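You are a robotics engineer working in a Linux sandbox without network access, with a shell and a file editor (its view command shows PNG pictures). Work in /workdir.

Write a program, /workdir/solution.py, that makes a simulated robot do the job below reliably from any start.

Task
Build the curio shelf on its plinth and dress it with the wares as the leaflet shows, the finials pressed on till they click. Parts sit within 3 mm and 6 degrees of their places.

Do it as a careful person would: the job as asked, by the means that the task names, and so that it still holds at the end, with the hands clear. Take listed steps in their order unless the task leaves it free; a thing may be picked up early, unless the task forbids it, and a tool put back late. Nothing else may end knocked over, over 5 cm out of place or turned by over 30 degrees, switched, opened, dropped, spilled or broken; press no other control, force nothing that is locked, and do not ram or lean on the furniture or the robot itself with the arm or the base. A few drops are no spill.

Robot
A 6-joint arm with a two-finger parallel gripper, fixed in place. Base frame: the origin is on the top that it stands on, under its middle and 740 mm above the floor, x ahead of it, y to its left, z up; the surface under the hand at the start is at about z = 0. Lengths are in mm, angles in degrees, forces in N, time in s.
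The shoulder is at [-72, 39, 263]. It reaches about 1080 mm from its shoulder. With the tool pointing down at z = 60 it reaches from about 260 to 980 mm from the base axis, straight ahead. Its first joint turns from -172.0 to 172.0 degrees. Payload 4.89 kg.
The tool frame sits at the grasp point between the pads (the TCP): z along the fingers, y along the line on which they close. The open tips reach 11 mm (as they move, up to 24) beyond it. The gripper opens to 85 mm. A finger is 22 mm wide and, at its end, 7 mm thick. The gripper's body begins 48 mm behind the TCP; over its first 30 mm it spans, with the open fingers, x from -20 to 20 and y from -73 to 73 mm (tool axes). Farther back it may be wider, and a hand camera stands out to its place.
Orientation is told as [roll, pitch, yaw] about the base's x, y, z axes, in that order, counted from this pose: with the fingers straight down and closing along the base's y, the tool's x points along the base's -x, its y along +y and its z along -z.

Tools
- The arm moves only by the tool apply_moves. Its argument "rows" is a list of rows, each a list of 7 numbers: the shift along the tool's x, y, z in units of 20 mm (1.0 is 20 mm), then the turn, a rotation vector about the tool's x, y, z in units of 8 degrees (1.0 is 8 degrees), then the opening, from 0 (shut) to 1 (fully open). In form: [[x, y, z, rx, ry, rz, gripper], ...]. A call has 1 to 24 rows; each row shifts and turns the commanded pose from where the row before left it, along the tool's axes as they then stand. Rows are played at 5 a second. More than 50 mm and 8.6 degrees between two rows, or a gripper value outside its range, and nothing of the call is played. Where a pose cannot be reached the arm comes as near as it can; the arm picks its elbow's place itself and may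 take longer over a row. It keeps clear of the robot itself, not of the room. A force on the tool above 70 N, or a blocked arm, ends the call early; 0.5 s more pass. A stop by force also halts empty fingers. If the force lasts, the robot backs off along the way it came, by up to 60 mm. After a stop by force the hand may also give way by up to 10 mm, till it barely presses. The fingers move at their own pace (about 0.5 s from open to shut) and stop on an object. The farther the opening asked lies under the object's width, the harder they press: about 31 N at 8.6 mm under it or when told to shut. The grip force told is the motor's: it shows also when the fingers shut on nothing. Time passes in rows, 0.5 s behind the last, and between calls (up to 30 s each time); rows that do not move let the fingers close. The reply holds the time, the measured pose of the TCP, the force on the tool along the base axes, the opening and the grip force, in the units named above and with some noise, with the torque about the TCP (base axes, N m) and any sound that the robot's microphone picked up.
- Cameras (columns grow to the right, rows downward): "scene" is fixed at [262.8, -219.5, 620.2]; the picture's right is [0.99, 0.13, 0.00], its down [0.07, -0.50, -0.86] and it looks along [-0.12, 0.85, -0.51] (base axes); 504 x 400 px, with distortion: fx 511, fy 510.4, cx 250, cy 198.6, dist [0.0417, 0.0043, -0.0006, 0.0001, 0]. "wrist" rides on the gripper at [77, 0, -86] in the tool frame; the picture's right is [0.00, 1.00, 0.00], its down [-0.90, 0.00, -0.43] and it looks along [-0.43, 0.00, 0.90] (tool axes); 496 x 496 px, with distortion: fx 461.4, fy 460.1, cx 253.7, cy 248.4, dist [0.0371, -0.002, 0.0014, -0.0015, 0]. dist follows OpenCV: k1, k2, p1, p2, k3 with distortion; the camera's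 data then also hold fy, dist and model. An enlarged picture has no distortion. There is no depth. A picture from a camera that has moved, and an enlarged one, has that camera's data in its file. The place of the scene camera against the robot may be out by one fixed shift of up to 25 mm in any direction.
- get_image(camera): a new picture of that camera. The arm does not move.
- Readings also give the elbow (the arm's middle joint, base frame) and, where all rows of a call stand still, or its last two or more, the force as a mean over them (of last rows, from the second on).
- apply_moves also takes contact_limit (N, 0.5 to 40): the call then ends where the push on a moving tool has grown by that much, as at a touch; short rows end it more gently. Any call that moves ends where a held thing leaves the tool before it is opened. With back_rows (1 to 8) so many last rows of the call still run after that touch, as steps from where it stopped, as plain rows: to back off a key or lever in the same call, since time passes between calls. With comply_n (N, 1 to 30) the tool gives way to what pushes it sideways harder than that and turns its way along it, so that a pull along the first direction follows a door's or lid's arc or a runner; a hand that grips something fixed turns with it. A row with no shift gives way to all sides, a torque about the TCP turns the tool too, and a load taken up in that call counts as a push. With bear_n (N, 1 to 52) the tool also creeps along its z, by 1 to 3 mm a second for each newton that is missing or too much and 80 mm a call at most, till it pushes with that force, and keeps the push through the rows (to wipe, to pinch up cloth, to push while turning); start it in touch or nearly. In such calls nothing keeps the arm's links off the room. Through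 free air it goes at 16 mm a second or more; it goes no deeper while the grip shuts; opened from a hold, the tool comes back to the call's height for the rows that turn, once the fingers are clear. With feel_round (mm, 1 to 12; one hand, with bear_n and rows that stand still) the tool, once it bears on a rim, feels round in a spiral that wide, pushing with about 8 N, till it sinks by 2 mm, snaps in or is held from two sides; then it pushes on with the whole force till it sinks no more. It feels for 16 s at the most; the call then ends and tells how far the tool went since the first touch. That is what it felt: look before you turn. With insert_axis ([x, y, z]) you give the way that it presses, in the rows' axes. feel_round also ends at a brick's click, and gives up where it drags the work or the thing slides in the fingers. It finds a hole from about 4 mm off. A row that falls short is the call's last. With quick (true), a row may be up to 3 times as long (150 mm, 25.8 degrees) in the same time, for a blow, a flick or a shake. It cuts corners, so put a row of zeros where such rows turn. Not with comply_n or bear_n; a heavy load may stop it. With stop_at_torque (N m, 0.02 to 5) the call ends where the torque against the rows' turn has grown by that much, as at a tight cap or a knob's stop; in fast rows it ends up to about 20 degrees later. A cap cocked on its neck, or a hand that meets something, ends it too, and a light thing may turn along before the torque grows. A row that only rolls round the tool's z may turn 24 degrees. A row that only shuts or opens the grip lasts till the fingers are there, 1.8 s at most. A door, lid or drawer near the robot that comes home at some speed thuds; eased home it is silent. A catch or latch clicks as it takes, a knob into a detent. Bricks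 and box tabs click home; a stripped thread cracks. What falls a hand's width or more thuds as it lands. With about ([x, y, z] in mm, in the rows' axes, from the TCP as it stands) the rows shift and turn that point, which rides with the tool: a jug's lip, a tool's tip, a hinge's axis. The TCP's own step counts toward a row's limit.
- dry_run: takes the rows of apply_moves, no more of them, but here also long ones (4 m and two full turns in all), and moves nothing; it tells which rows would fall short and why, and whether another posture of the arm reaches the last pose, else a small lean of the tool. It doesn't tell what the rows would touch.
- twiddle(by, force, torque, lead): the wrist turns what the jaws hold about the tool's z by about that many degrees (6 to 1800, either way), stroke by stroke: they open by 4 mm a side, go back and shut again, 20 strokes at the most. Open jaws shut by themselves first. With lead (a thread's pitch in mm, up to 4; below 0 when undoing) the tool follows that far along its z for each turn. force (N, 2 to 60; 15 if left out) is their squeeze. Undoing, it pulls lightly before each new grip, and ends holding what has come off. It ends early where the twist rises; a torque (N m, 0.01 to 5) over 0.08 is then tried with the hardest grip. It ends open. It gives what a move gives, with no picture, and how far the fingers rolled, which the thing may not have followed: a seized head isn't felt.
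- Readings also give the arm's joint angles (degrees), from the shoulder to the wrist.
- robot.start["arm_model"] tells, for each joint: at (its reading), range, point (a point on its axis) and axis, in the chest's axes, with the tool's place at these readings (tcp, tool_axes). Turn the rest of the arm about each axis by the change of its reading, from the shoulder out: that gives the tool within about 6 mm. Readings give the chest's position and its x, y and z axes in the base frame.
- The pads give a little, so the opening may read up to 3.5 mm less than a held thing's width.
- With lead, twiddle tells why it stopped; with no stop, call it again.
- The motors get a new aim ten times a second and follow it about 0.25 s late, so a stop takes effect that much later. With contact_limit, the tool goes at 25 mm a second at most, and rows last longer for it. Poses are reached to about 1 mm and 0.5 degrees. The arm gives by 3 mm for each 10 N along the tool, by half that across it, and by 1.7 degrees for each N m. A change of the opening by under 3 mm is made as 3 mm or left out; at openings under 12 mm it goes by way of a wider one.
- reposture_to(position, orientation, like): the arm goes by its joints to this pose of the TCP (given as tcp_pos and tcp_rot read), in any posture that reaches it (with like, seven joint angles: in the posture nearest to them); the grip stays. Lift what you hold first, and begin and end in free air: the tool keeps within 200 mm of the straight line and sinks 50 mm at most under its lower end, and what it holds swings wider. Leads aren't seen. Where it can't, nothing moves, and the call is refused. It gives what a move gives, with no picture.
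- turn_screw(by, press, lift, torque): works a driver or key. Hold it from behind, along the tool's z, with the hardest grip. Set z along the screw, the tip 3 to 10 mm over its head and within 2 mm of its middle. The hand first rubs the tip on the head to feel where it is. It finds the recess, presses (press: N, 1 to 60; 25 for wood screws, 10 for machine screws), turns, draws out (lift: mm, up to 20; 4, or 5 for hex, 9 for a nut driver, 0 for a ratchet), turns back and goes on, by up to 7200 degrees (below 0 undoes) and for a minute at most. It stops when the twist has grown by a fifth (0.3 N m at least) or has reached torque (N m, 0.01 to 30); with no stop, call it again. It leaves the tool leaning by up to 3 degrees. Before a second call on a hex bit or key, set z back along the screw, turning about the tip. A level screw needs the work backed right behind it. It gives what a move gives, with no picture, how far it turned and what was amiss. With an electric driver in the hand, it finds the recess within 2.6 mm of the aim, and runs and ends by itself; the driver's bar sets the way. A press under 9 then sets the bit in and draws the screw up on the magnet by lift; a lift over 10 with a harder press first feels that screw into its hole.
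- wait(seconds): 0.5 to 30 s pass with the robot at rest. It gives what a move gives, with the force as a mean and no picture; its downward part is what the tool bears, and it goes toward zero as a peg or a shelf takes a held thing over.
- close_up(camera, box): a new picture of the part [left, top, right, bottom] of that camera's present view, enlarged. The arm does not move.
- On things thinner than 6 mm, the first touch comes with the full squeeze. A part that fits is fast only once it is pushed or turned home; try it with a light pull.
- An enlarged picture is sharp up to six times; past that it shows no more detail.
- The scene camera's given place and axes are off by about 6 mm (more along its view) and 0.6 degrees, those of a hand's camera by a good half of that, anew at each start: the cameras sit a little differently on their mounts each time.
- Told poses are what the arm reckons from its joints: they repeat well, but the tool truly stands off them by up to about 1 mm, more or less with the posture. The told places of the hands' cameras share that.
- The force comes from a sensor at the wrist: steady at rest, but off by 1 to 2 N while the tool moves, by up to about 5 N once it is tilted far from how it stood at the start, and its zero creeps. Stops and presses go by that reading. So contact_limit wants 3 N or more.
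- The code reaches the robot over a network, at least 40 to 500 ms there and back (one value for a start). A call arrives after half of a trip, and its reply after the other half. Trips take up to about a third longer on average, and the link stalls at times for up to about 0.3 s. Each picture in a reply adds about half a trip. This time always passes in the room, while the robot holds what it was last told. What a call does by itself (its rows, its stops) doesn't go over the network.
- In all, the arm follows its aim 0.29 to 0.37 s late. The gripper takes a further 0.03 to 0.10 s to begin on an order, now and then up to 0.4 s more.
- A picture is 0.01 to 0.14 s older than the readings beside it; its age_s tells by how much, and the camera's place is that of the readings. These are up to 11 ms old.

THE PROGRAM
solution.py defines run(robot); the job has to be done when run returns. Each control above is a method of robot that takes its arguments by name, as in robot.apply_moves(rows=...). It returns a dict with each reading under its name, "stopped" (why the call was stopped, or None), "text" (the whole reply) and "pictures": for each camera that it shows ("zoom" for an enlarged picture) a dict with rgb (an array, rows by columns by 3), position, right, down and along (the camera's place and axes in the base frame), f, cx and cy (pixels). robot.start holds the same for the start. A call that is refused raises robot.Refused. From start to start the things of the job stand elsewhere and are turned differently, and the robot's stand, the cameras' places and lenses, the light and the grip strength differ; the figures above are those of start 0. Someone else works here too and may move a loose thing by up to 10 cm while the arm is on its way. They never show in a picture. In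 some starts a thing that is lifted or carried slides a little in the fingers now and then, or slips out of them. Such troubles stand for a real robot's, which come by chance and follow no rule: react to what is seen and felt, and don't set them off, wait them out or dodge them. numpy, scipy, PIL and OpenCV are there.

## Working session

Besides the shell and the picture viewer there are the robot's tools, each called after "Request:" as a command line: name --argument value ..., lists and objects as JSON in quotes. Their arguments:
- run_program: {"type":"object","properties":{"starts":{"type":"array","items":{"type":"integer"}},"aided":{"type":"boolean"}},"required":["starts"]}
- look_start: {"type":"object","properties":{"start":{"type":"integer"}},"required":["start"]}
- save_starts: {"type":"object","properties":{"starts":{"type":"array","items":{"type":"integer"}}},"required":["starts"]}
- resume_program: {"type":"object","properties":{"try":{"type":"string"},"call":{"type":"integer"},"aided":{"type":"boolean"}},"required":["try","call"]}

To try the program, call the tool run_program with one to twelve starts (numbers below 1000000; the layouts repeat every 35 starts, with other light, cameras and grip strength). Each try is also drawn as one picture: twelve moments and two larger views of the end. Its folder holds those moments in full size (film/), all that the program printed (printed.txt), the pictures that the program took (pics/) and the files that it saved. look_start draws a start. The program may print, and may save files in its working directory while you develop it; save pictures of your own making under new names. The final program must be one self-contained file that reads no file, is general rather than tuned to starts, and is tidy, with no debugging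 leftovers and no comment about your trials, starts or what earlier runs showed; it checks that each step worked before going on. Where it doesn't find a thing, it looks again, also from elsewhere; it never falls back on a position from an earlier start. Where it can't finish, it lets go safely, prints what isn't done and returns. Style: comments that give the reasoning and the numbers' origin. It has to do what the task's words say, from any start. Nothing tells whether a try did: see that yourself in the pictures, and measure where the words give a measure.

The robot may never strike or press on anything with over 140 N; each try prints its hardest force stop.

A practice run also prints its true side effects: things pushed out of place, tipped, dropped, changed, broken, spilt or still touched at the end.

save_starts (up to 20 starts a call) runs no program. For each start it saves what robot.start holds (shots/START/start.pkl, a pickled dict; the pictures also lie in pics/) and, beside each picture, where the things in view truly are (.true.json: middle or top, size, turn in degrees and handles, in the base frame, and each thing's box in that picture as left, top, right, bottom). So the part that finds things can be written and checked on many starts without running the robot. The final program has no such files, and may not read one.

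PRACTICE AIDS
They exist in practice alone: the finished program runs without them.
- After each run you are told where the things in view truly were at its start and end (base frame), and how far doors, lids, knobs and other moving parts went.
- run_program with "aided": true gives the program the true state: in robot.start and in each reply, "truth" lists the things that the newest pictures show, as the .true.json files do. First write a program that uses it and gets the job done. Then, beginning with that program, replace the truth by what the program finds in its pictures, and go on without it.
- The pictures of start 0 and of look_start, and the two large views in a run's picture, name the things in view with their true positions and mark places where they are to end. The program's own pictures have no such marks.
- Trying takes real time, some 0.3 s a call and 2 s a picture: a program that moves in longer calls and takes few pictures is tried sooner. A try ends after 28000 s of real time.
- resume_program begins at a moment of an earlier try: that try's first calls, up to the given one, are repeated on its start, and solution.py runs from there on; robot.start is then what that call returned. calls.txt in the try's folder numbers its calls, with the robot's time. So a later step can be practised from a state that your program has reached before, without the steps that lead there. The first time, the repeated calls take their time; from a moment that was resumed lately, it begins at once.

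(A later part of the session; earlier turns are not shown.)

```bash
cd /workdir/dev; sed -n 1,420p e_job.py
```

```text
# ------------------------------------------------------------------------------------------------
# Ways to hold the parts
# ------------------------------------------------------------------------------------------------

# hold: the hand's pose in the part's frame; width: of the part between the pads; gap: of the open
# fingers; cost: what is given away next to a plain grip from above, counted in degrees of lean.
Grip = namedtuple("Grip", "cost width gap hold")

FINGER_ROOM = 16        # the fingers open this much wider than the part, half of it in tight spots
LEANS = (0, 12, -12, 24, -24, 36, -36, 45, -45, 52, -52)


def pinches(shape, T):
    """Where a part at pose T can be pinched: where it is widest, above its middle of weight.

    Each is a cost, a point and the line between the pads (in the part's frame), the part's width
    there, and how far up the pads the point should lie.
    """
    if shape in BOARDS:
        end = shape.high[0] - 13
        return [(0.7 * abs(x), (x, 0, 5), Y, 58, 8) for x in (0, 20, -20, 40, -40, end, -end)]
    if shape in UPRIGHTS:
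        top = shape.high[2] - 22
        # One that has fallen may also be taken farther down, or by its faces.
        return [(0, (0, 0, top), Y, 58, 19)] + ([] if T[2, 2] > 0.995 else (
            [(15, (0, 0, z), Y, 58, 19) for z in (top + 10, shape.middle[2], 13)]
            + [(15, (0, y, top + 3), X, 10, 8) for y in (-19, 0, 19)]))
    if shape is TEAPOT:
        return [(0.3 * abs(a), (0, 0, 24), carry(turn(Z, a), Y), 63, 17) for a in (0, 18, -18, 35, -35)]
    standing, fallen = (((25.8, 48, 19), (19, 46.5, 19)) if shape in CUPS else
                        ((47.5, 47, 18),) * 2 if shape is VASE else
                        ((21, 10, 6), (7.5, 34, 8)) if shape is LID else ((12, 15, 8), (17, 15, 8)))
    height, width, inset = standing if is_upright(T) else fallen
    if is_spun(shape, T):
        return [(0, height * Z, across, width, inset) for across in ring(1, 0, 18)[:9]]
    level = unit(cross(T[2, :3], Z))
    found = [(0, height * Z, level, width, inset)]
    if shape is FINIAL:     # also end to end, or askew: the pads then turn it their way
        found += [(cost, shape.middle, carry(turn(T[2, :3], a), level), width, 6)
                  for cost, a, width in ((20, 90, 23), (40, 28, 15), (40, -28, 15))]
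    return found


def squared(shape, T, tool):
    """The pose of a part at T once the pads have shut on it."""
    if shape is not FINIAL or is_upright(T):
        return T
    middle, askew = pose(carry(T, shape.middle)), heading(T[:3, 2]) - heading(tool[:3, 1])
    return middle @ turn(Z, 45 - (askew + 45) % 90) @ inverse(middle) @ T


def grips(shape, T):
    """The grips from above on a part at pose T."""
    # The fingertips keep 1.5 mm above the table, or above the lid's dome.
    floor = carry(T, shape.corners)[:, 2].min() + (13.5 if shape is LID and is_upright(T) else 1.5)
    # A flat part that leans has no table right under it, so shallower grips are needed to lay it down.
    depths = (1,) if shape.round or np.abs(T[2, :3]).max() > 0.995 else (1, 0.4, 0.1)
    for (cost, point, across, width, inset), depth in itertools.product(pinches(shape, T), depths):
        point, across, inset = carry(T, point), T[:3, :3] @ across, depth * inset
        for side, lean in itertools.product((1, -1), LEANS if abs(across[2]) < 0.72 else ()):
            x = unit(cross(side * across, -Z))
            steepest = pose(point, np.column_stack([x, side * across, cross(x, side * across)]))
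            # Where that is too low, the point is taken nearer to the pad's lowest corner.
            sin, cos = np.sin(np.radians(lean)), np.cos(np.radians(lean))
            share = min(1, (point[2] - floor) / (inset * cos + 11 * abs(sin)))
            aside = 11 * (1 - share) * np.sign(lean)
            tool = steepest @ turn(Y, lean) @ shift(aside, 0, share * inset - finger_reach(width))
            for extra, gap in ((0, width + FINGER_ROOM), (15, width + FINGER_ROOM // 2)):
                if clearance(hand_skin(round(gap)), [(shape, inverse(tool) @ T)], 1) > 0.5:
                    yield Grip(cost + extra + 20 * (1 - depth), width, round(gap), inverse(T) @ tool)


def touches(shape, T):
    """Poses in which the shut fingertips rest on a flat part at pose T, the plainest first."""
    body = carry(T, shape.solids[0])
    up = max(np.vstack([T[:3, :3].T, -T[:3, :3].T]), key=lambda normal: normal[2])
    face = body[np.argsort(body @ up)[4:]]
    points = {tuple((0.4 * (a + b) + 0.2 * face.mean(0)).round(1)) for a in face for b in face}
    tools = [hand_pose(point, yaw, lean) @ shift(11 * np.sign(lean), 0, -finger_reach(0))
             for point in points for yaw in range(0, 360, 30) for lean in LEANS[:9]]
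    return sorted(tools, key=lambda U: awkwardness(U) + 0.2 * np.linalg.norm(U[:3, 3] - face.mean(0)))


def lean_of(tool):
    return np.degrees(np.arccos(min(-tool[2, 2], 1)))


def awkwardness(tool):
    """Least roll at the wrist keeps the camera on the robot's side, and the moves short."""
    return lean_of(tool) / 2 + 3 * abs(posture(tool)[5])


def drawn_back(tool, shape, T):
    """The pose from which to go for a grip: the fingertips 25 mm clear of the part, 55 at least."""
    top = -carry(inverse(tool) @ T, shape.corners)[:, 2].min()
    return tool @ shift(0, 0, -np.clip(top + 45, 55, 85))


def entry_depth(shape):
    """How far above its seat a part first meets what guides it in."""
    return (9 if shape in BOARDS + UPRIGHTS else PIN_HEIGHT if shape is FINIAL
            else 8.5 if shape is LID else RECESS_DEPTH)


# ------------------------------------------------------------------------------------------------
# The job
# ------------------------------------------------------------------------------------------------

ATTEMPTS = 10           # for each part, the moves that only turn it or put it aside included


class Job(Bench):
    """Plans, takes and places the parts, one after another."""

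    def __init__(self, arm):
        super().__init__(arm)
        self.taken = None   # the grip last taken
        self.tried = []     # the hand's poses in the grips taken so far on the present part

    # ---- Planning

    def grip_room(self, part, grip, T):
        """The least room for the hand at a grip on the part at pose T, and on its ways in and out."""
        tool = T @ grip.hold
        if carry(tool, hand_skin(grip.gap))[:, 2].min() < 0.5:
            return -np.inf
        poses = [tool, *line(tool, drawn_back(tool, part.shape, T), 25), raised(tool, 30)]
        slack = min(arm_at(U)[1] for U in poses)
        if slack < 3:
            return -np.inf
        obstacles = self.obstacles(part)
        # Nor may the fingers catch a neighbour as they shut.
        return min(slack - 1, hand_clearance(poses, grip.gap, obstacles),
                   clearance(carry(tool, hand_skin(round(grip.width))), obstacles, 9) + 1)

    def grip_has_ways(self, part, grip, T):
        """Whether the hand can come and go at a grip on the part at pose T, with and without it."""
        tool, obstacles = T @ grip.hold, self.obstacles(part)
        load = carry(inverse(grip.hold), part.shape.skin)
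        return (self.has_way(raised(tool, 30), grip.width, load, obstacles) and self.has_way(
            drawn_back(tool, part.shape, T), grip.gap, NO_LOAD, obstacles + [(part.shape, T)]))

    def best_move(self, part, start, goals, steepest=55, accept=lambda goal: True):
        """The best grip that takes the part from start to one of the goals, and that goal; or None.

        A start of None stands for the grip in which the part is held now.
        """
        choice = ([self.taken._replace(cost=0, hold=inverse(self.grip))] if start is None
                  else list(grips(part.shape, start)))
        places = [*goals, start]

        @functools.cache
        def drawback(g, p):
            """What a tight or hidden place adds to the cost."""
            room = self.grip_room(part, choice[g], places[p])
            return np.inf if room < 2 else 2 * max(0, 9 - room) + 40 * (
                1 - self.sight(part, places[p], places[p] @ choice[g].hold))

        @functools.cache
        def has_ways(g, p):
            return self.grip_has_ways(part, choice[g], places[p])

        options = []
        for g, grip in enumerate(choice):
            cost = grip.cost
            if start is not None:
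                tool = start @ grip.hold
                tries = sum(np.linalg.norm(difference(T, tool)) < 22 for T in self.tried)
                cost += awkwardness(tool) + 40 * tries if tries < 3 else np.inf
            options += [(cost + awkwardness(goal @ grip.hold), g, p) for p, goal in enumerate(goals)
                        if lean_of(goal @ grip.hold) < steepest]
        best, least_cost = None, np.inf
        for cost, g, p in sorted(options):
            ends = [p] if start is None else [-1, p]
            for end in ends:
                cost += drawback(g, end) if cost < least_cost else 0
            if cost < least_cost and all(has_ways(g, end) for end in ends) and accept(goals[p]):
                best, least_cost = (choice[g], goals[p]), cost
        return best

    def move_home(self, part, start):
        # A finial is pressed on along the fingers, so it has to be stood up first.
        steepest = 30 if part.shape is FINIAL else 55
        return self.best_move(part, start, like_poses(part.shape, self.seat(part)), steepest)

    def parking(self, part, rest):
        """Lists of poses in which the part could be put down so, the better lists first."""
        if part.shape in UPRIGHTS and is_upright(rest):     # a tenon is too thin to stand on
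            return [like_poses(part.shape, part.stand)]
        return [[shift(*spot) @ turn(Z, yaw) @ rest for yaw in range(0, 360, 30)]
                for spot in self.free_spots(part)]

    def move_aside(self, part, start, turns=1):
        """A move to a free spot from where the part can go home, or be stood up first; or None."""
        (axis, tilt), (lying, rolling) = tilt_of(part.shape, start), tilts(part.shape)
        ways = [np.eye(4)] if turns or tilt > 5 else []
        if rolling and tilt > rolling + 20:
            ways += [resting(part.shape, axis, rolling)]
            ways += [resting(part.shape, -axis, rolling)] * int(tilt > 170)
        if turns and tilt > (5 if part.shape in UPRIGHTS else lying - 20):
            ways += [resting(part.shape, axis, lying)]
        known = {}

        def leads_on(goal):
            if rolling and abs(tilt_of(part.shape, goal)[1] - rolling) < 1:
                return True
            key = tuple(goal[:3, 3 if is_spun(part.shape, goal) else slice(None)].round(1).flat)
            if key not in known:
                with self.imagining(self.ahead_of(part)):
                    known[key] = self.move_home(part, goal) or self.move_aside(part, goal, 0)
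            return known[key]
        for goals in (goals for rest in ways for goals in self.parking(part, rest)):
            move = self.best_move(part, start, goals, accept=leads_on)
            if move:
                return move
        return None

    @contextlib.contextmanager
    def imagining(self, placed=(), gone=()):
        """Plans as if some parts were in their places already, and others out of the way."""
        before = [(p, p.pose, p.done) for p in (*placed, *gone)]
        for p in placed:
            p.pose, p.done = self.plinth.pose @ p.place, True
        for p in gone:
            p.pose = None
        yield
        for p, T, done in before:
            p.pose, p.done = T, done

    def ahead_of(self, part):
        return [p for p in self.parts[:self.parts.index(part)] if not p.done]

    def best_room(self, part, T):
        """The most room that any grip has on the part at pose T; 5 mm are as good as more."""
        most = 0
        for grip in grips(part.shape, T):
            room = min(5, self.grip_room(part, grip, T))
            if room > max(most, 2) and self.grip_has_ways(part, grip, T):
                most = room
                if most == 5:
                    break
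        return most

    def best_slide(self, part):
        """How to slide a flat part to where it can be taken: a pose of the hand and a shift; or None."""
        shape, obstacles = part.shape, self.obstacles(part)
        if shape not in BOARDS + UPRIGHTS or part not in self.loose():
            return None

        def has_room(poses):
            return (min(arm_at(T)[1] for T in poses) > 4
                    and hand_clearance(poses, 0, obstacles) > 5)
        tools = [T for T in touches(shape, part.pose) if has_room([T, raised(T, 30)])
                 and clearance(carry(T, hand_skin(0)), [(shape, part.pose)]) > -1]
        skin = carry(part.pose, shape.skin)
        least = min(clearance(skin, obstacles), 6) - 1
        for length, way in itertools.product((40, 70, 100, 140, 190), ring(1, 0, 18) if tools else ()):
            by = length * way
            goal = shift(*by) @ part.pose
            if (inside(self.outline, goal[:3, 3]) > 40
                    and all(clearance(skin + s, obstacles) > least for s in np.linspace(0, by, 20))
                    and self.best_room(part, goal) == 5):
                for T in tools:
                    ends = [raised(U, 30) for U in (T, shift(*by) @ T)]
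                    if (has_room(line(T, shift(*by) @ T, 15) + ends)
                            and all(self.has_way(U, 0, NO_LOAD, obstacles) for U in ends)):
                        return T, by
        return None

    def blockers(self, part):
        """The one or two loose neighbours without which the part could be taken or slid."""
        skin = carry(part.pose, part.shape.skin)
        near = sorted((p for p in self.loose() if p is not part),
                      key=lambda p: cdist(skin, carry(p.pose, p.shape.skin)).min())[:3]
        for gone in itertools.chain(*(itertools.combinations(near, count) for count in (1, 2))):
            with self.imagining(gone=gone):
                freed = self.best_room(part, part.pose) or self.best_slide(part)
            if freed:
                return gone
        return ()

    def next_step(self, part):
        """What is to be done for the part now, as a function to call; or None."""
        if self.ahead_of(part):
            # The outstretched arm lies low, so the shelf may come to stand between it and a far part.
            with self.imagining(self.ahead_of(part)):
                later = self.best_room(part, part.pose)
            if later == 5 or later and later > self.best_room(part, part.pose) - 1:
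                return None
        elif move := self.move_home(part, part.pose):
            return functools.partial(self.bring, part, *move, self.put_home)
        if move := self.move_aside(part, part.pose):
            return functools.partial(self.bring, part, *move, self.put_aside)
        room = self.best_room(part, part.pose)
        if room < 5 and (slide := self.best_slide(part)):
            return functools.partial(self.slide, part, *slide)
        for other in () if room else self.blockers(part):
            if move := self.move_aside(other, other.pose):
                return functools.partial(self.bring, other, *move, self.put_aside)
        return None

    # ---- Keeping track

    def refit(self, part, view):
        """Updates the pose of a part at rest from a picture; False if it isn't where it should be."""
        T, shape = part.pose, part.shape
        found = track(view, shape, T, lambda slide: on_level(
            T, 0.7, 0.3, 1.5 * slide, np.degrees(1.5 * slide / shape.radius)), self.things(part))
        dbg(' refit',part.name,difference(T,found.pose),*found[1:])
        if merit(found) > GOOD_MERIT:
            part.pose = nearest_like(shape, found.pose, T)
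        return merit(found) > GOOD_MERIT or found.seen < 40

    def see_held(self, view):
        """Updates how the held part sits in the fingers: it may have sagged, or swung between the pads."""
        part, pads = self.held, view.tool @ shift(0, 0, 8)
        T, farthest = view.tool @ self.grip, 50 if self.arm.gap < self.taken.width - 6 else 15
        rivals = [raised(pads @ turn(Y, swing) @ inverse(pads) @ T, -sag)
                  for sag in range(0, farthest, 7) for swing in (0, -12, 12) if sag or swing]
        found = track(view, part.shape, T, lambda slide: in_fingers(part.shape, self.grip, 0.8 * slide),
                      self.things(part), rivals)
        dbg(' held',difference(T,found.pose),*found[1:])
        if found.seen < 15:
            return
        if merit(found) < 0.3:
            raise Trouble(f"the {part.name} doesn't show in the fingers as it should")
        self.grip = inverse(view.tool) @ found.pose

    def see_shelf(self, view):
        """Updates the pose of the plinth, and of all that stands on it, from its woodwork."""
        built = [self.plinth] + [p for p in self.parts if p.done]
        wood = [p for p in built if p.shape in (PLINTH, *BOARDS, *UPRIGHTS)]
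        T = self.plinth.pose
        found = track(view, joined([(p.shape, p.place) for p in wood]), T,
                      lambda slide: on_level(T, 0.5, 0.05, slide, 0.4 * slide), self.things(*wood))
        dbg(' shelf',difference(T,found.pose),*found[1:])
        if found.seen < 150:        # a board in the hand can hide nearly all of it
            return
        if merit(found) < 0.35:
            raise Trouble("the shelf isn't where it was")
        for p in built:
            p.pose = found.pose @ inverse(T) @ p.pose

    def seat(self, part, view=None):
        """The pose at which the part belongs, on what bears it as the picture shows that."""
        if view:
            self.see_shelf(view)
        bearers = [p for p in self.parts if p.done and p.place[2, 3] < part.place[2, 3]
                   and p.shape in (*BOARDS, TEAPOT)]
        if part.shape in BOARDS or not bearers:
            return self.plinth.pose @ part.place
        bearer = bearers[-1]
        if view:
            found = fit([view], bearer.shape, bearer.pose, (1, 1, 0.4, 0.1, 0.1, 0.5),
                        self.things(bearer), 2)
            dbg(' bearer',difference(bearer.pose,found.pose),*found[1:])
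            bearer.pose = found.pose if merit(found) > GOOD_MERIT else bearer.pose
        T = bearer.pose @ inverse(bearer.place) @ part.place
        return flat(T, T[2, 3])

    def look_round(self, part):
        """Makes sure that the part, and all that could have been put beside it, lie where they did."""
        if not self.face(carry(part.pose, part.shape.middle), 400):
            return
        view = self.arm.look()
        for p in [p for p in self.loose() if apart(p.pose, part.pose) < 250]:
            if not self.refit(p, view):
                close = self.inspect(p, p.pose)
                if merit(close) > GOOD_MERIT:
                    p.pose = close.pose
                else:
                    p.lose()

    # ---- Taking

    def take(self, part, grip):
        arm, shape = self.arm, part.shape
        tool = part.pose @ grip.hold
        self.tried.append(tool)
        arm.opening = grip.gap
        self.travel(drawn_back(tool, shape, part.pose), [tool, raised(tool, 30)])
        if not self.refit(part, arm.look(shape, part.pose)):
            self.tried.pop()
            part.lose()
            raise Trouble(f"the {part.name} isn't where it was")
        tool = part.pose @ grip.hold
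        back = drawn_back(tool, shape, part.pose)
        self.follow(line(arm.aim, back, 10) + line(back, tool @ shift(0, 0, -45), 15))
        if self.move(tool, 4, contact_limit=5):
            raise Trouble(f"the fingers met something on their way to the {part.name}")
        # The hand now shades the part, so a poor fit here means little; the fingers' gap will tell.
        self.refit(part, arm.look(shape, part.pose))
        dbg(' at grip',difference(part.pose@grip.hold,arm.tool))
        if apart(part.pose @ grip.hold, arm.tool) > 1.5:
            self.move(part.pose @ grip.hold, 2, contact_limit=5)
        arm.set_fingers(0)
        dbg(' gap',arm.gap,grip.width,arm.force)
        # The pads give by up to 3.5 mm.
        if not -5 < arm.gap - grip.width < 3:
            arm.set_fingers(grip.gap)
            raise Trouble(f"the fingers didn't close on the {part.name} as they should")
        self.held, self.taken = part, grip
        self.grip = inverse(arm.tool) @ squared(shape, part.pose, arm.tool)
        if part.stand is not None and apart(part.pose, part.stand) < 10:
            part.stand = part.pose
        # Slowly while a tenon or a rim may still catch.
        out, clear = raised(arm.aim, 12), raised(arm.aim, 30)
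        self.follow(line(arm.aim, out, 3) + line(out, clear, 9) + [clear])
        self.see_held(arm.look(shape, arm.tool @ self.grip))

    def slide(self, part, tool, by):
        """Draws a flat part over the table with the fingertips: rubber holds wood better than wood does."""
        arm, touch = self.arm, inverse(part.pose) @ tool
        dbg('== slide',part.name,part.pose[:3,3],by,np.degrees(posture(tool)[3:]).round())
        arm.set_fingers(0)
        self.travel(raised(tool, 30), [tool, shift(*by) @ tool])
        if not self.refit(part, arm.look()):
            part.lose()
            raise Trouble(f"the {part.name} isn't where it was")
        tool, height = part.pose @ touch, 3
```

```bash
cd /workdir/dev; sed -n 421,900p e_job.py; cat wrap.py xdrop.py
```

```text
        if self.move(raised(tool, height), 5, contact_limit=5):
            raise Trouble(f"the fingers met something on their way to the {part.name}")
        rest = arm.force
        for T in [tool] * 5 + line(tool, shift(*by) @ tool, 5):
            push = arm.force - rest
            dbg('  slide',height,(arm.tool-tool)[:3,3],push)
            height += np.clip(0.2 * (push[2] - 7), -2, 1)       # 7 N; the arm gives 0.3 mm for each
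            if np.hypot(*push[:2]) > 10 or self.follow([raised(T, height)]):
                break
        part.pose = shift(*(arm.tool - tool)[:2, 3], 0) @ part.pose
        self.move(raised(arm.aim, 30 - height), 5)

    # ---- Placing

    def line_up(self, locate, height):
        """Brings the held part to height mm over the pose that locate(view) gives it.

        Returns the hand's pose that seats it. Part and seat are measured in the same picture,
        so the errors of camera and arm drop out.
        """
        for look in range(4):
            view = self.arm.look()
            self.see_held(view)
            now = view.tool @ self.grip
            seat = nearest_like(self.held.shape, locate(view), now)
            tool, miss = seat @ inverse(self.grip), difference(raised(seat, height), now)
            dbg(' miss',miss)
            # The hand itself comes to rest up to 0.7 mm off its aim.
            if look and np.hypot(*miss[:2]) < 1 and np.abs(miss[3:]).max() < 0.8:
                break
            if self.room([raised(tool, height)]) < 0:
                raise Trouble(f"the {self.held.name} has slid too far in the fingers")
            self.follow(line(self.arm.aim, raised(tool, height), 6, 3) + [raised(tool, height)])
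        return tool

    def feel_down(self, tool, seated):
        """Lowers the hand to pose tool by feel, giving way where a chamfer leads the part aside.

        Returns whether it got to under seated mm from there. Some 5 N on a board's free end would
        tip it up, so the push is kept under 4 N; the arm gives by about 0.3 mm for each newton.
        """
        arm, heights = self.arm, []
        self.follow([arm.aim] * 3)
        rest = arm.force
        while len(heights) < 6 or heights[-6] - heights[-1] > 0.5:
            push = arm.force - rest
            heights.append(arm.tool[2, 3] - tool[2, 3])
            if push[2]>1 or np.hypot(*push[:2])>.6: dbg('  feel',heights[-1],tool[:3,:3].T@(arm.tool-tool)[:3,3],tool[:3,:3].T@push)
            if heights[-1] < -1 or heights[-1] < seated and push[2] > 2:
                break
            aside = np.clip(0.35 * push[:2], -0.6, 0.6) * (np.hypot(*push[:2]) > 0.5)
            self.follow([shift(*aside, np.clip(0.4 * (push[2] - 3.8), -1.2, 0.5)) @ arm.aim] * 3)
        dbg(' down',heights[-1],difference(tool,arm.tool),arm.force-rest,len(heights))
        return heights[-1] < seated

    def lower(self, locate):
        """Lets the held part down into its seat; where it catches, again a little to one side."""
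        part = self.held
        above = entry_depth(part.shape) + 3
        for dx, dy in ((0, 0), (0, 0), (2, 0), (-2, 0), (0, 2), (0, -2)):
            tool = self.line_up(locate, above) @ self.grip @ shift(dx, dy, 0) @ inverse(self.grip)
            self.move(raised(tool, above), 3)
            # A finial's last millimetres need the firm push.
            if self.feel_down(tool, 4 if part.shape is FINIAL else 2):
                return
            self.move(raised(self.arm.aim, 10), 3)
        raise Trouble(f"the {part.name} doesn't go into its place")

    def press(self, part, offset):
        """Presses a finial onto its pin with one fingertip, and returns whether it clicked.

        It stands outside the uprights, where a push of 8 N tips the boards up. So the hand is
        rolled till the other fingertip hangs 3 mm over the top board's middle, to hold that down.
        A push beside the axis would cant the finial and jam it, and a rolled fingertip bears with
        its inner edge: that edge is put on the axis, or offset mm outside it.
        """
        arm, top = self.arm, carry(part.pose, FINIAL.high * Z)
        outward = heading(self.plinth.pose[:3, 0] * (part.place[0, 3] + 20))
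        roll = np.degrees(np.arcsin((FINIAL.high[2] + RECESS_DEPTH - 3) / (FULL_GAP + 7.5)))
        tools = [hand_pose(top, outward - 90 * side) @ turn(X, -side * roll)
                 @ shift(0, side * (offset - FULL_GAP / 2), -finger_reach(FULL_GAP)) for side in (1, -1)]
        arm.set_fingers(FULL_GAP)
        tool = min(tools, key=lambda T: abs(posture(T)[5]) + 10 * (self.room([raised(T, 15)]) < 5))
        self.travel(raised(tool, 25), [tool])
        self.move(raised(tool, 3), 6, contact_limit=5)
        fingertip, clicks, rest = carry(inverse(tool), top), arm.clicks, arm.force[2]
        # Each step adds some 2.5 N; the click takes about 14 on the finial, and both tips share the push.
        for _ in range(30):
            # The arm gives sideways too: keep over the pin.
            stray = (top - carry(arm.tool, fingertip))[:2]
            self.follow([shift(*0.6 * stray, -1.5) @ arm.aim])
            if arm.clicks > clicks or arm.force[2] - rest > 42:
                break
        dbg(' press',offset,arm.force[2]-rest,arm.clicks-clicks)
        self.follow(line(arm.aim, raised(tool, 3), 1.5) + line(raised(tool, 3), raised(tool, 30), 9))
        return arm.clicks > clicks

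    def let_go(self):
        """Opens the fingers and draws them back along their own line."""
        arm, part = self.arm, self.held
        part.pose, self.held = arm.tool @ self.grip, None
        arm.set_fingers(self.taken.gap)
        self.move(drawn_back(arm.aim, part.shape, part.pose), 10)

    def put_home(self, part, goal):
        """Puts the held part in its place on the shelf, and checks that it sits there."""
        arm, shape = self.arm, part.shape
        hover = raised(goal @ inverse(self.grip), entry_depth(shape) + SAG + 8)
        if shape in BOARDS:
            # A board hides what is under it, so the shelf is measured from beside it.
            self.travel(max((hover @ shift(0, y, 0) for y in (-60, 60)), key=lambda T: self.room([T])))
            view = arm.look()
            self.see_held(view)
            self.see_shelf(view)
            seat = nearest_like(shape, self.seat(part), goal)
            self.move(raised(seat, entry_depth(shape) + SAG + 8) @ inverse(self.grip), 15)
        else:
            self.travel(hover)
        self.lower(lambda view: self.seat(part, view))
        self.let_go()

        view = arm.look()
        seat, spin = self.seat(part, view), 7 if shape is TEAPOT else 2
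        found = track(view, shape, seat, lambda slide: on_level(seat, slide, slide, 2 * slide, spin * slide),
                      self.things(part), [seat @ turn(axis, 9) for axis in (X, -X, Y, -Y)])
        part.pose = nearest_like(shape, found.pose, seat)
        dbg(' placed',difference(seat, part.pose),*found[1:])
        if merit(found) < 0.3 or not self.sits_well(part):
            part.lose()
            raise Trouble(f"the {part.name} doesn't seem to sit well")
        self.finish(part)

    def sits_well(self, part):
        seat = self.seat(part)
        miss = np.abs(difference(seat, nearest_like(part.shape, part.pose, seat)))
        # Slots and pins leave no choice of place; a recess does, and gets a finer test.
        return (np.hypot(*miss[:2]) < (2 if entry_depth(part.shape) == RECESS_DEPTH else 3)
                and miss[2] < 3 and miss[3:].max() < 3.5)

    def finish(self, part):
        """Marks a part that sits in its place as done; a finial only once it has clicked."""
        part.pose = nearest_like(part.shape, part.pose, self.seat(part))
        if part.shape is FINIAL:
            part.pose = self.seat(part)
            if not any(self.press(part, offset) for offset in (0.3, 1.5, -1)):
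                raise Trouble(f"the {part.name} didn't click")
        part.done = True

    def put_aside(self, part, goal):
        """Puts the held part down at a pose on the table, or in the rack."""
        arm = self.arm
        self.travel(raised(goal @ inverse(self.grip), 45))
        if goal[2, 3] > 10 and part.shape in UPRIGHTS:
            self.lower(lambda view: goal)
        else:
            with contextlib.suppress(Trouble):      # however it sits, the touch will tell
                self.see_held(arm.look(part.shape, arm.tool @ self.grip))
            tool = nearest_like(part.shape, goal, arm.aim @ self.grip) @ inverse(self.grip)
            self.follow(line(arm.aim, raised(tool, 6), 4) + line(raised(tool, 6), raised(tool, -2), 1.5),
                        contact_limit=4)
            dbg(' aside',difference(tool,self.arm.tool),self.arm.force)
        self.let_go()
        part.pose = nearest_like(part.shape, goal, part.pose)
        if not self.refit(part, arm.look(part.shape, part.pose)):
            part.lose()

    def put_down(self):
        """Rids the hand of the part that it holds, standing it up if that can be done."""
        part = self.held
        with contextlib.suppress(Trouble):
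            self.see_held(self.arm.look())
        axis = tilt_of(part.shape, self.arm.tool @ self.grip)[0]
        for rest in (np.eye(4), resting(part.shape, axis, tilts(part.shape)[0])):
            for goals in self.parking(part, rest):
                move = self.best_move(part, None, goals, 62)
                if move:
                    with contextlib.suppress(Trouble):
                        self.put_aside(part, move[1])
                    if not self.held:
                        return
                    self.back_off()
        raise Trouble(f"there is no place to put down the {part.name}")

    def back_off(self):
        """Draws the hand out of whatever it was doing: a load straight up, bare fingers along their line."""
        aim = self.arm.aim
        self.move(raised(aim, 20) if self.held else aim @ shift(0, 0, -45), 5, contact_limit=15)

    # ---- The whole

    def bring(self, part, grip, goal, put):
        dbg('==',part.name,put.__name__,part.pose[:3,3],goal[:3,3],np.degrees(posture(part.pose@grip.hold)[3:]).round(),np.degrees(posture(goal@grip.hold)[3:]).round())
        self.take(part, grip)
        put(part, goal)

    def advance(self, part):
        """One try at getting the part into its place, or to where it can be taken better."""
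        if self.held:
            self.put_down()
        if part in self.loose():
            self.look_round(part)
        was_lost = part.pose is None
        # The part that is due gets a second search; the others may yet turn up.
        while lost := [p for p in self.parts if p.pose is None and p.searches < 1 + (p is part)]:
            self.find_again(lost[0])
        if part.pose is None:
            raise Trouble(f"the {part.name} is not to be seen")
        if was_lost and not self.ahead_of(part) and self.sits_well(part):
            return self.finish(part)
        step = self.next_step(part)
        if step:
            step()
        elif not self.ahead_of(part):
            raise Trouble(f"there is no way to take the {part.name}")

    def work_on(self, part, finished, attempts):
        """Tries so often at most to get on with the part, till finished() is true."""
        self.tried = []
        for _ in range(attempts):
            if finished():
                return
            dbgsnap(self)
            try:
                self.advance(part)
            except Trouble as trouble:
                dbg('TROUBLE',trouble)
                print(f"Trying again: {trouble}.")
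                with contextlib.suppress(Trouble):
                    self.back_off()

    def build(self):
        # A part that has been upset is due again, so there may be more rounds than parts.
        for _ in range(len(self.parts) + 8):
            part = next((p for p in self.parts if not p.done), None)
            if part is None:
                return
            for later in self.loose():
                self.work_on(later, lambda: later is part or not (
                    self.held or later.pose is None and not later.searches
                    or later.pose is not None and self.next_step(later)), 5)
            self.work_on(part, lambda: part.done or self.ahead_of(part), ATTEMPTS)
            if not (part.done or self.ahead_of(part)):
                raise Trouble(f"the {part.name} couldn't be put in its place")


def run(robot):
    job = Job(Arm(robot))
    job.survey()
    job.build()


# ---- DEV WRAPPER ----
import pickle, time, traceback
np.set_printoptions(precision=2,suppress=True,linewidth=200)
class Logged:
    def __init__(s,robot): s.robot=robot; s.start=robot.start; s.Refused=robot.Refused; s.log=[('start',{},s.strip(robot.start))]
    @staticmethod
    def strip(r):
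        r=dict(r); r['pictures']={k:{a:b for a,b in p.items() if a!='rgb'} for k,p in r.get('pictures',{}).items()}; return r
    def __getattr__(s,name):
        def call(**kw):
            r=getattr(s.robot,name)(**kw); s.log.append((name,kw,s.strip(r))); return r
        return call
_run=run
def run(robot):
    global LOG
    LOG=Logged(robot); t0=time.time()
    try: _run(LOG)
    except BaseException: print(' | '.join(l.strip() for l in traceback.format_exc().split('\n')[3:] if '~~' not in l and '^^' not in l)[-330:])
    finally:
        dbgsnap(JOB); pickle.dump(SNAPS,open('snaps.pkl','wb'))
        pickle.dump(LOG.log,open('log.pkl','wb')); pickle.dump(FITS,open('fits.pkl','wb')); open('trace.txt','w').write('\n'.join(TRACE))
        print('calls',len(LOG.log),'real %.0f cpu %.0f'%(time.time()-t0,time.process_time()))
TRACE=[]
def dbg(*a):
    TRACE.append('[%d] '%(len(LOG.log)-1)+' '.join('%.2f'%x if isinstance(x,float) else str(x) for x in a))
FITS=[]
def dbgname(shape):
    return next((k for k,v in globals().items() if v is shape),None) or (shape.solids,shape.rims)
def dbgfit(views,shape,start,whiten,others,reach,T):
    if len(views)<3: FITS.append(dict(call=len(LOG.log)-1,calls=[v.call for v in views],shape=dbgname(shape),start=start,whiten=whiten,others=[(dbgname(s),U) for s,U in others],reach=reach,T=T,mount=views[0].optics.mount_error,table=views[0].optics.table))
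_init=View.__init__
def _view_init(s,*a): _init(s,*a); s.call=len(LOG.log)-1
View.__init__=_view_init
def snapshot(job):
    a=job.arm
    return dict(call=len(LOG.log)-1,mount=a.optics.mount_error,table=a.optics.table,aim=a.aim,tool=a.tool,gap=a.gap,opening=a.opening,offset=a.offset,
        parts=[{k:v for k,v in vars(p).items() if k not in('shape','place')} for p in job.parts+[job.plinth,job.rack,job.leaflet]],
        held=job.parts.index(job.held) if job.held else None,grip=job.grip,outline=job.outline,bearing=job.bearing,
        fixed=[(s.colour,s.solids,T) for s,T in job.fixed],clutter=[(np.packbits(c.away==0),c.high[2]) for c,T in job.clutter])
def restore(job,S):
    a=job.arm; a.optics.mount_error,a.optics.table,a.optics.calibrated=S['mount'],S['table'],True
    a.aim,a.tool,a.gap,a.opening,a.offset=S['aim'],S['tool'],S['gap'],S['opening'],S['offset']
    for p,d in zip(job.parts+[job.plinth,job.rack,job.leaflet],S['parts']): vars(p).update({k:v for k,v in d.items() if k!='place'})
    job.held=None if S['held'] is None else job.parts[S['held']]; job.grip=S['grip']; job.outline=S['outline']; job.bearing=S['bearing']
    job.fixed=[(STAND,np.eye(4))]+list(walls(job.outline))
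    job.clutter=[(Clutter(np.unpackbits(b).reshape(520,520)>0,h),np.eye(4)) for b,h in S['clutter']]
SNAPS=[]
def dbgsnap(job): SNAPS.append(snapshot(job))
_jinit=Job.__init__
def _job_init(s,arm):
    global JOB
    arm.robot.start['pictures'].setdefault('scene',dict(position=[0,0,900.],along=[1,0,-1.]))
    _jinit(s,arm); JOB=s
    if RESUME:
        import base64,zlib
        S=pickle.loads(zlib.decompress(base64.b64decode(RESUME))); s.survey=lambda: restore(s,S)
Job.__init__=_job_init
RESUME=None

# ---- practice only: let parts fall on purpose
_follow=Bench.follow; _take=Job.take; DROPPED=set(); P_DROP=0.4
def _t(s,part,grip):
    if not hasattr(s,'rng'): s.rng=np.random.default_rng(int(abs(s.arm.robot.start['tcp_pos'][0]*10))+SEED)
    s.drop=int(s.rng.integers(5,42)) if part.name not in DROPPED and s.rng.random()<P_DROP and ONLY in part.name else None
    _take(s,part,grip)
def _f(s,path,**o):
    if s.held and getattr(s,'drop',None) is not None:
        if s.drop>=len(path): s.drop-=len(path)
        else:
            arm=s.arm; path=path[:s.drop+2]; s.drop=None; DROPPED.add(s.held.name)
            if len(path)>20: arm.play(path[:-10]); path=path[-10:]
            rows=arm.rows(path)
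            for r in rows[-2:]: r[6]=min(1,(arm.gap+10)/85)
            arm.note(arm.robot.apply_moves(rows=rows)); arm.aim=path[-1]; arm.opening=rows[-1][6]*85
            dbg('DROP (test)',s.held.name,(arm.tool@s.grip)[:3,3])
            part,s.held,s.shaken=s.held,None,True; part.pose=arm.tool@s.grip; part.lose()
            raise Trouble('test drop '+part.name)
    return _follow(s,path,**o)
Bench.follow=_f; Job.take=_t
SEED=0; ONLY=''
```

```bash
cd /workdir/dev; sed -n 40,175p d_world.py; cat ed.py tr.sh t44.py dv.py resume.py multi.py
```

```text
            Part("teapot", TEAPOT, -20, 192 - RECESS_DEPTH),
            Part("lid", LID, -20, 192 - RECESS_DEPTH + LID_SEAT)]


GOOD_MERIT = 0.38
SHEET = Shape("dark", [block((-1300, 1300), (-1300, 1300), (-100, 0))])
SAG = 12        # about as far as a part may slide down between the pads at once


def merit(found):
    """One number for a fit. True ones reach 0.6 to 0.95; look-alikes mostly stay under 0.45."""
    return found.support * min(1, found.fill / 0.75) * min(1, found.seen / 40)


def both_ways(shape, T):
    """T, and T turned end for end: a rough outline says little about which way round a thing lies."""
    middle = pose(carry(T, shape.middle))
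    return [T] if is_spun(shape, T) else [T, middle @ turn(Z, 180) @ inverse(middle) @ T]


def rival_poses(shape, T):
    """Poses that a distant picture can't tell from T."""
    if shape is TEAPOT:
        return [T @ turn(Z, yaw) for yaw in range(0, 360, 24)]
    return both_ways(shape, T)


class Clutter:
    """Whatever else stands about, as a map of cells that are taken up to one height."""

    CELL, CORNER, CELLS = 5, np.array([-1300, -1300]), 520

    def __init__(self, taken, height):
        self.away = distance_transform_edt(~taken) * self.CELL if taken.any() else taken + 1e3
        self.low, self.high = np.r_[self.CORNER, 0], np.r_[-self.CORNER, height]

    def depth(self, points):
        cells = ((points[:, :2] - self.CORNER) / self.CELL).round().astype(int)
        column, row = np.clip(cells, 0, self.CELLS - 1).T
        return -np.maximum(self.away[row, column], points[:, 2] - self.high[2])

    @classmethod
    def level(cls, views, images, z):
        return sum(view.level(image, z, cls.CORNER, cls.CELL, cls.CELLS)
                   for view, image in zip(views, images))

    @classmethod
    def table_outline(cls, views):
        """The corners of the rectangle round the table top."""
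        table = cls.level(views, [v.mask("table") for v in views], 0) > 0.6
        table = cv2.morphologyEx(table.astype(np.uint8), cv2.MORPH_OPEN, np.ones((7, 7)))
        outline = max(cv2.findContours(table, cv2.RETR_EXTERNAL, cv2.CHAIN_APPROX_SIMPLE)[0],
                      key=cv2.contourArea)
        return cv2.boxPoints(cv2.minAreaRect(outline)) * cls.CELL + cls.CORNER

    @classmethod
    def mapped(cls, views, known, outline):
        """Maps of unknown things. A cell is free from the height at which table shows through it."""
        unknown = [v.usable * v.apart_from(known) for v in views]
        table = [v.mask("table") * u for v, u in zip(views, unknown)]
        on_table = cv2.fillConvexPoly(np.zeros((cls.CELLS,) * 2, np.uint8),
                                      ((outline - cls.CORNER) / cls.CELL).astype(np.int32), 1)
        taken = (cls.level(views, unknown, 0) > 0.9) & (cv2.erode(on_table, np.ones((7, 7))) > 0)
        maps = []
        for z, height in ((0, 35), (30, 70), (65, 110)):
            taken &= cls.level(views, table, z) < 0.4
            taken = cv2.morphologyEx(taken.astype(np.uint8), cv2.MORPH_OPEN, np.ones((3, 3))) > 0
            maps.append((cls(taken, height), np.eye(4)))
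        return maps


def walls(outline):
    """What the arm keeps out of, round the table.

    The robot stands at a free corner, and walls run along the edges far from it. Furniture may
    stand beyond the other two; next to the robot, whose own links need the room, there is none.
    """
    wall = Shape("white", [block((10, 300), (-1500, 1500), (0, 1500))])
    furniture = Shape("dark", [block((150, 600), (450 * way, 1500 * way), (0, 1500)) for way in (1, -1)])
    for a, b in zip(outline, np.roll(outline, -1, axis=0)):
        out = unit((a + b) / 2 - outline.mean(0))
        yield wall if a @ out > 550 else furniture, turn(Z, heading(out)) @ shift(a @ out, 0, 0)


class Bench:
    """What is known of the table, and the moves and looks that keep it up to date."""

    def __init__(self, arm):
        self.arm, self.parts = arm, leaflet_steps()
        self.plinth = Part("plinth", PLINTH)
        self.rack = Part("rack", RACK)
        self.leaflet = Part("leaflet", LEAFLET)
        self.fixed, self.clutter, self.outline = [(STAND, np.eye(4))], [], None
        self.held = self.grip = None        # the part in the hand, and its pose in the tool frame
        self.shaken = False                 # whether a fall may have upset other things
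        # The scene camera is aimed at the work.
        scene = arm.robot.start["pictures"]["scene"]
        eye, along = np.array(scene["position"]), np.array(scene["along"])
        self.bearing = heading(eye - along * eye[2] / along[2] - WAIST)

    def point(self, radius, z=0, turned=0):
        """A point so far from the robot towards the work, or at a bearing turned from that."""
        return carry(shift(*WAIST[:2], z) @ turn(Z, self.bearing + turned), radius * X)

    def things(self, *without):
        if self.held:
            self.held.pose = self.arm.tool @ self.grip
        everything = [self.plinth, self.rack, self.leaflet] + self.parts
        return [(p.shape, p.pose) for p in everything if p.pose is not None and p not in without]

    def obstacles(self, *without):
        return self.things(self.held, *without) + self.fixed + self.clutter

    def loose(self):
        """The parts that lie on the table."""
        return [p for p in self.parts if p.pose is not None and p is not self.held
                and carry(p.pose, p.shape.corners)[:, 2].min() < 4]

    # ---- Getting about

    def hand(self):
        """The gap between the fingers, and points all over what they hold."""
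        if self.held:
            return self.arm.gap, carry(self.grip, self.held.shape.skin)
        return self.arm.opening, NO_LOAD

    def room(self, poses):
        """The least room for the hand as it is now, with its load, at these poses."""
        gap, load = self.hand()
        return hand_clearance(poses, gap, self.obstacles(), load)

    def sight(self, part, T, tool):
        """The share of the part at pose T that other things leave in sight of the hand's camera."""
        points, eye = carry(T, part.shape.core[:40]), (tool @ MOUNT)[:3, 3]
        hidden = [shape.hides(carry(inverse(U), points), carry(inverse(U), eye), 0)
                  for shape, U in self.things(part)]
def sub(f,a,b,n=1):
    s=open(f).read(); assert s.count(a)>=1,(f,a); open(f,'w').write(s.replace(a,b) if n==0 else s.replace(a,b,n))
def cut(f,a,b,new):
    s=open(f).read(); i=s.index(a); j=s.index(b,i) if b else len(s); open(f,'w').write(s[:i]+new+s[j:])
#!/bin/bash
# tr.sh run [n]
tail -n ${2:-30} $(ls -d /workdir/runs/$1* | tail -1)/trace.txt | cut -c1-220
from dv import *
for run,pi,centre in (('033_start2',4,(248,-549,0)),('033_start6',2,(388,-239,0)),('031_start2',0,(247,-660,0))):
    R=Replay(run); S=pickle.load(open(R.d+'/snaps.pkl','rb'))[-1]; S.setdefault('bearing',-60); j=Job(FakeArm()); restore(j,S)
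    p=j.parts[pi]; drop=[int(l[1:l.index(']')]) for l in open(R.d+'/trace.txt') if 'DROP' in l][0]
    c=[i for i,(n,k,r) in enumerate(R.L) if n=='get_image' and i>drop][:14]
    V=[R.view(i) for i in c]; V=[v for v in V if (np.abs(v.project(np.array([centre],float))[0]-248)<200).all()][:4]
    print(run,p.name,len(V),[t for t in R.L[c[0]][2].get('truth',[]) if np.hypot(t['centre'][0]-centre[0],t['centre'][1]-centre[1])<40 ][:3])
    t=time.time(); F=j.search_anyhow(V,p.shape,np.array(centre,float)+(30,-20,0),170); print(time.time()-t)
    if F: cv2.imwrite('../v/%s.png'%run,np.hstack([cv2.resize(draw(v,p.shape,F[0].pose,j.things()),(300,300)) for v in V]))
"""offline helpers"""
import pickle,time,sys,os
HERE=os.path.dirname(os.path.abspath(__file__))
for f in ('a_shapes.py','b_vision.py','c_arm.py','d_world.py','e_job.py'):
    if os.path.exists(f'{HERE}/{f}'): exec(compile(open(f'{HERE}/{f}').read(),f,'exec'))
from mont import mont
np.set_printoptions(precision=2,suppress=True,linewidth=200)
def told(r): return pose(r['tcp_pos'],Rotation.from_euler('xyz',r['tcp_rot'],degrees=True).as_matrix()@np.diag([-1.,1,-1]))
def oldviews(path,optics):
    return [View(p,r['finger_gap'],optics) for n,p,r,t in pickle.load(open(path,'rb')) if p is not None and n not in('grip','arm')]
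def overlay(view,items,k=2,crop=None):
    im=cv2.resize(view.rgb[...,::-1].copy(),None,fx=k,fy=k,interpolation=cv2.INTER_CUBIC)
    allp=[]
    for j,(shape,T) in enumerate(items):
        idx,o=visible_edges(view,shape,T,[it for i,it in enumerate(items) if i!=j])
        if not len(idx): continue
        px=(view.project(carry(T,shape.point[idx]))[0]+.5)*k-.5
        if j==0: allp=px
        for p,oo in zip(px,o): cv2.circle(im,(int(p[0]*8),int(p[1]*8)),8,(0,255,0) if oo else (255,255,0),-1,cv2.LINE_AA,3)
    c,_=cv2.findContours(cv2.resize(view.fingers,None,fx=k,fy=k),0,1); cv2.drawContours(im,c,-1,(255,0,255),1)
    if crop and len(allp):
        m=(allp.min(0)+allp.max(0))/2; h=(allp.max(0)-allp.min(0)).max()/2+crop
        x0,y0=np.maximum(m-h,0).astype(int); im=im[y0:int(m[1]+h),x0:int(m[0]+h)]
    return im
def load(run):
    """log entries with rgb put back"""
    import glob
    d=glob.glob(f'/workdir/runs/{run}')[-1]; L=pickle.load(open(d+'/log.pkl','rb'))
    fs=sorted(glob.glob(d+'/pics/*.png'),key=lambda f:(int(os.path.basename(f).split('_')[0]),f))
    ps=[p for n,kw,r in L for k,p in sorted(r['pictures'].items())]
    if len(fs)!=len(ps): print('pictures',len(fs),len(ps))
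    for f,p in zip(fs,ps): p['rgb']=cv2.imread(f)[...,::-1].copy()
    return L
def views_of(L,optics):
    V={}; gap=85
    for i,(n,kw,r) in enumerate(L):
        gap=r.get('finger_gap',gap)
        if i:
            for p in r['pictures'].values():
                if 'rgb' in p: V[i]=View(p,gap,optics)
    return V
def truths(L):
    tr={}
    for n,kw,r in L:
        for th in r.get('truth') or []: tr[(th['name'],tuple(th['centre']))]=th
    return list(tr.values())
def dbg(*a): print(*['%.2f'%x if isinstance(x,float) else x for x in a])

def dbgfit(*a): pass
def rundir(run):
    import glob
    return glob.glob(f'/workdir/runs/{run}*')[-1]
class Replay:
    def __init__(s,run):
        s.d=rundir(run); s.L=load(os.path.basename(s.d)); s.F=pickle.load(open(s.d+'/fits.pkl','rb')); s.op=Optics(); s.op.calibrated=True; s.V={}
        s.op.mount_error=s.F[-1]['mount']; s.op.table=s.F[-1]['table']
    def view(s,i):
        if i not in s.V:
            gap=next(r['finger_gap'] for n,kw,r in s.L[i::-1] if 'finger_gap' in r)
            s.V[i]=View(next(iter(s.L[i][2]['pictures'].values())),gap,s.op)
        return s.V[i]
    @staticmethod
    def shape(n): return globals()[n] if isinstance(n,str) else Shape('wood',*n)
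    def fits(s,lo,hi=None):
        return [dict(f,name=f['shape'] if isinstance(f['shape'],str) else 'frame',shape=s.shape(f['shape']),others=[(s.shape(n),U) for n,U in f['others']],views=[s.view(i) for i in f['calls']]) for f in s.F if lo<=f['call']<=(hi or lo)]
def draw(view,shape,T,others,k=3,gain=1.0,crop=30):
    im=cv2.resize(view.rgb[...,::-1].copy(),None,fx=k,fy=k,interpolation=cv2.INTER_CUBIC); im=np.clip(im*gain,0,255).astype(np.uint8)
    s=EdgeSearch(view,shape,T,others,1.0)
    if len(s.points):
        ok=((np.abs(s.misses(T))<np.maximum(0.6*s.scale,1.3)[:,None])&(s.strength>0)).any(1); px=(s.pixels+.5)*k-.5
        for p,o in zip(px,ok): cv2.circle(im,(int(p[0]*8),int(p[1]*8)),10,(0,255,0) if o else (255,0,255),-1,cv2.LINE_AA,3)
        m=(px.min(0)+px.max(0))/2; h=(px.max(0)-px.min(0)).max()/2+crop*k
        x0,y0=np.maximum(m-h,0).astype(int); im=im[y0:int(m[1]+h),x0:int(m[0]+h)]
    return im

_w=open(HERE+'/wrap.py').read(); exec(_w[_w.index('def restore'):_w.index('SNAPS=[]')])
def dbgsnap(job): pass
class FakeArm:
    def __init__(s): s.robot=s; s.start={'pictures':{'scene':dict(position=[0,0,900.],along=[1,0,-1.])}}; s.optics=Optics()
    def reaches(s,poses): return True
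def job_at(run,i=-1):
    S=pickle.load(open(rundir(run)+'/snaps.pkl','rb'))[i]; j=Job(FakeArm()); restore(j,S); return j
"""resume.py run index : embeds a snapshot in solution.py; prints the call to resume from"""
import pickle,glob,sys,zlib,base64
d=glob.glob(f'/workdir/runs/{sys.argv[1]}*')[-1]; S=pickle.load(open(d+'/snaps.pkl','rb'))[int(sys.argv[2])]
open('/workdir/solution.py','a').write('\nRESUME=%r\n'%base64.b64encode(zlib.compress(pickle.dumps(S)))); print(d,S['call'],sum(p['done'] for p in S['parts']))
"""multi.py pattern then-pattern run... : embeds snapshots for several resumes; resume at the first line matching then-pattern after pattern"""
import pickle,glob,sys,zlib,base64
out={}
for run in sys.argv[3:]:
    d=glob.glob(f'/workdir/runs/{run}')[-1]; T=open(d+'/trace.txt').read().split('\n')
    i=next(i for i,l in enumerate(T) if sys.argv[1] in l); j=next(j for j in range(i,len(T)) if sys.argv[2] in T[j])
    call=int(T[j][1:T[j].index(']')]); S=[S for S in pickle.load(open(d+'/snaps.pkl','rb')) if S['call']<=call][-1]
    L=pickle.load(open(d+'/log.pkl','rb')); pos=[r['tcp_pos'] for n,k,r in L[:call+1] if 'tcp_pos' in r][-1]
    out[tuple(pos)]=base64.b64encode(zlib.compress(pickle.dumps(S))); print(run,call)
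open('/workdir/solution.py','a').write('''
MULTI=%r
_run2=run
def run(robot):
    global RESUME
    RESUME=MULTI[min(MULTI,key=lambda k:np.linalg.norm(np.array(k)-robot.start['tcp_pos']))]
    _run2(robot)
'''%out)
```

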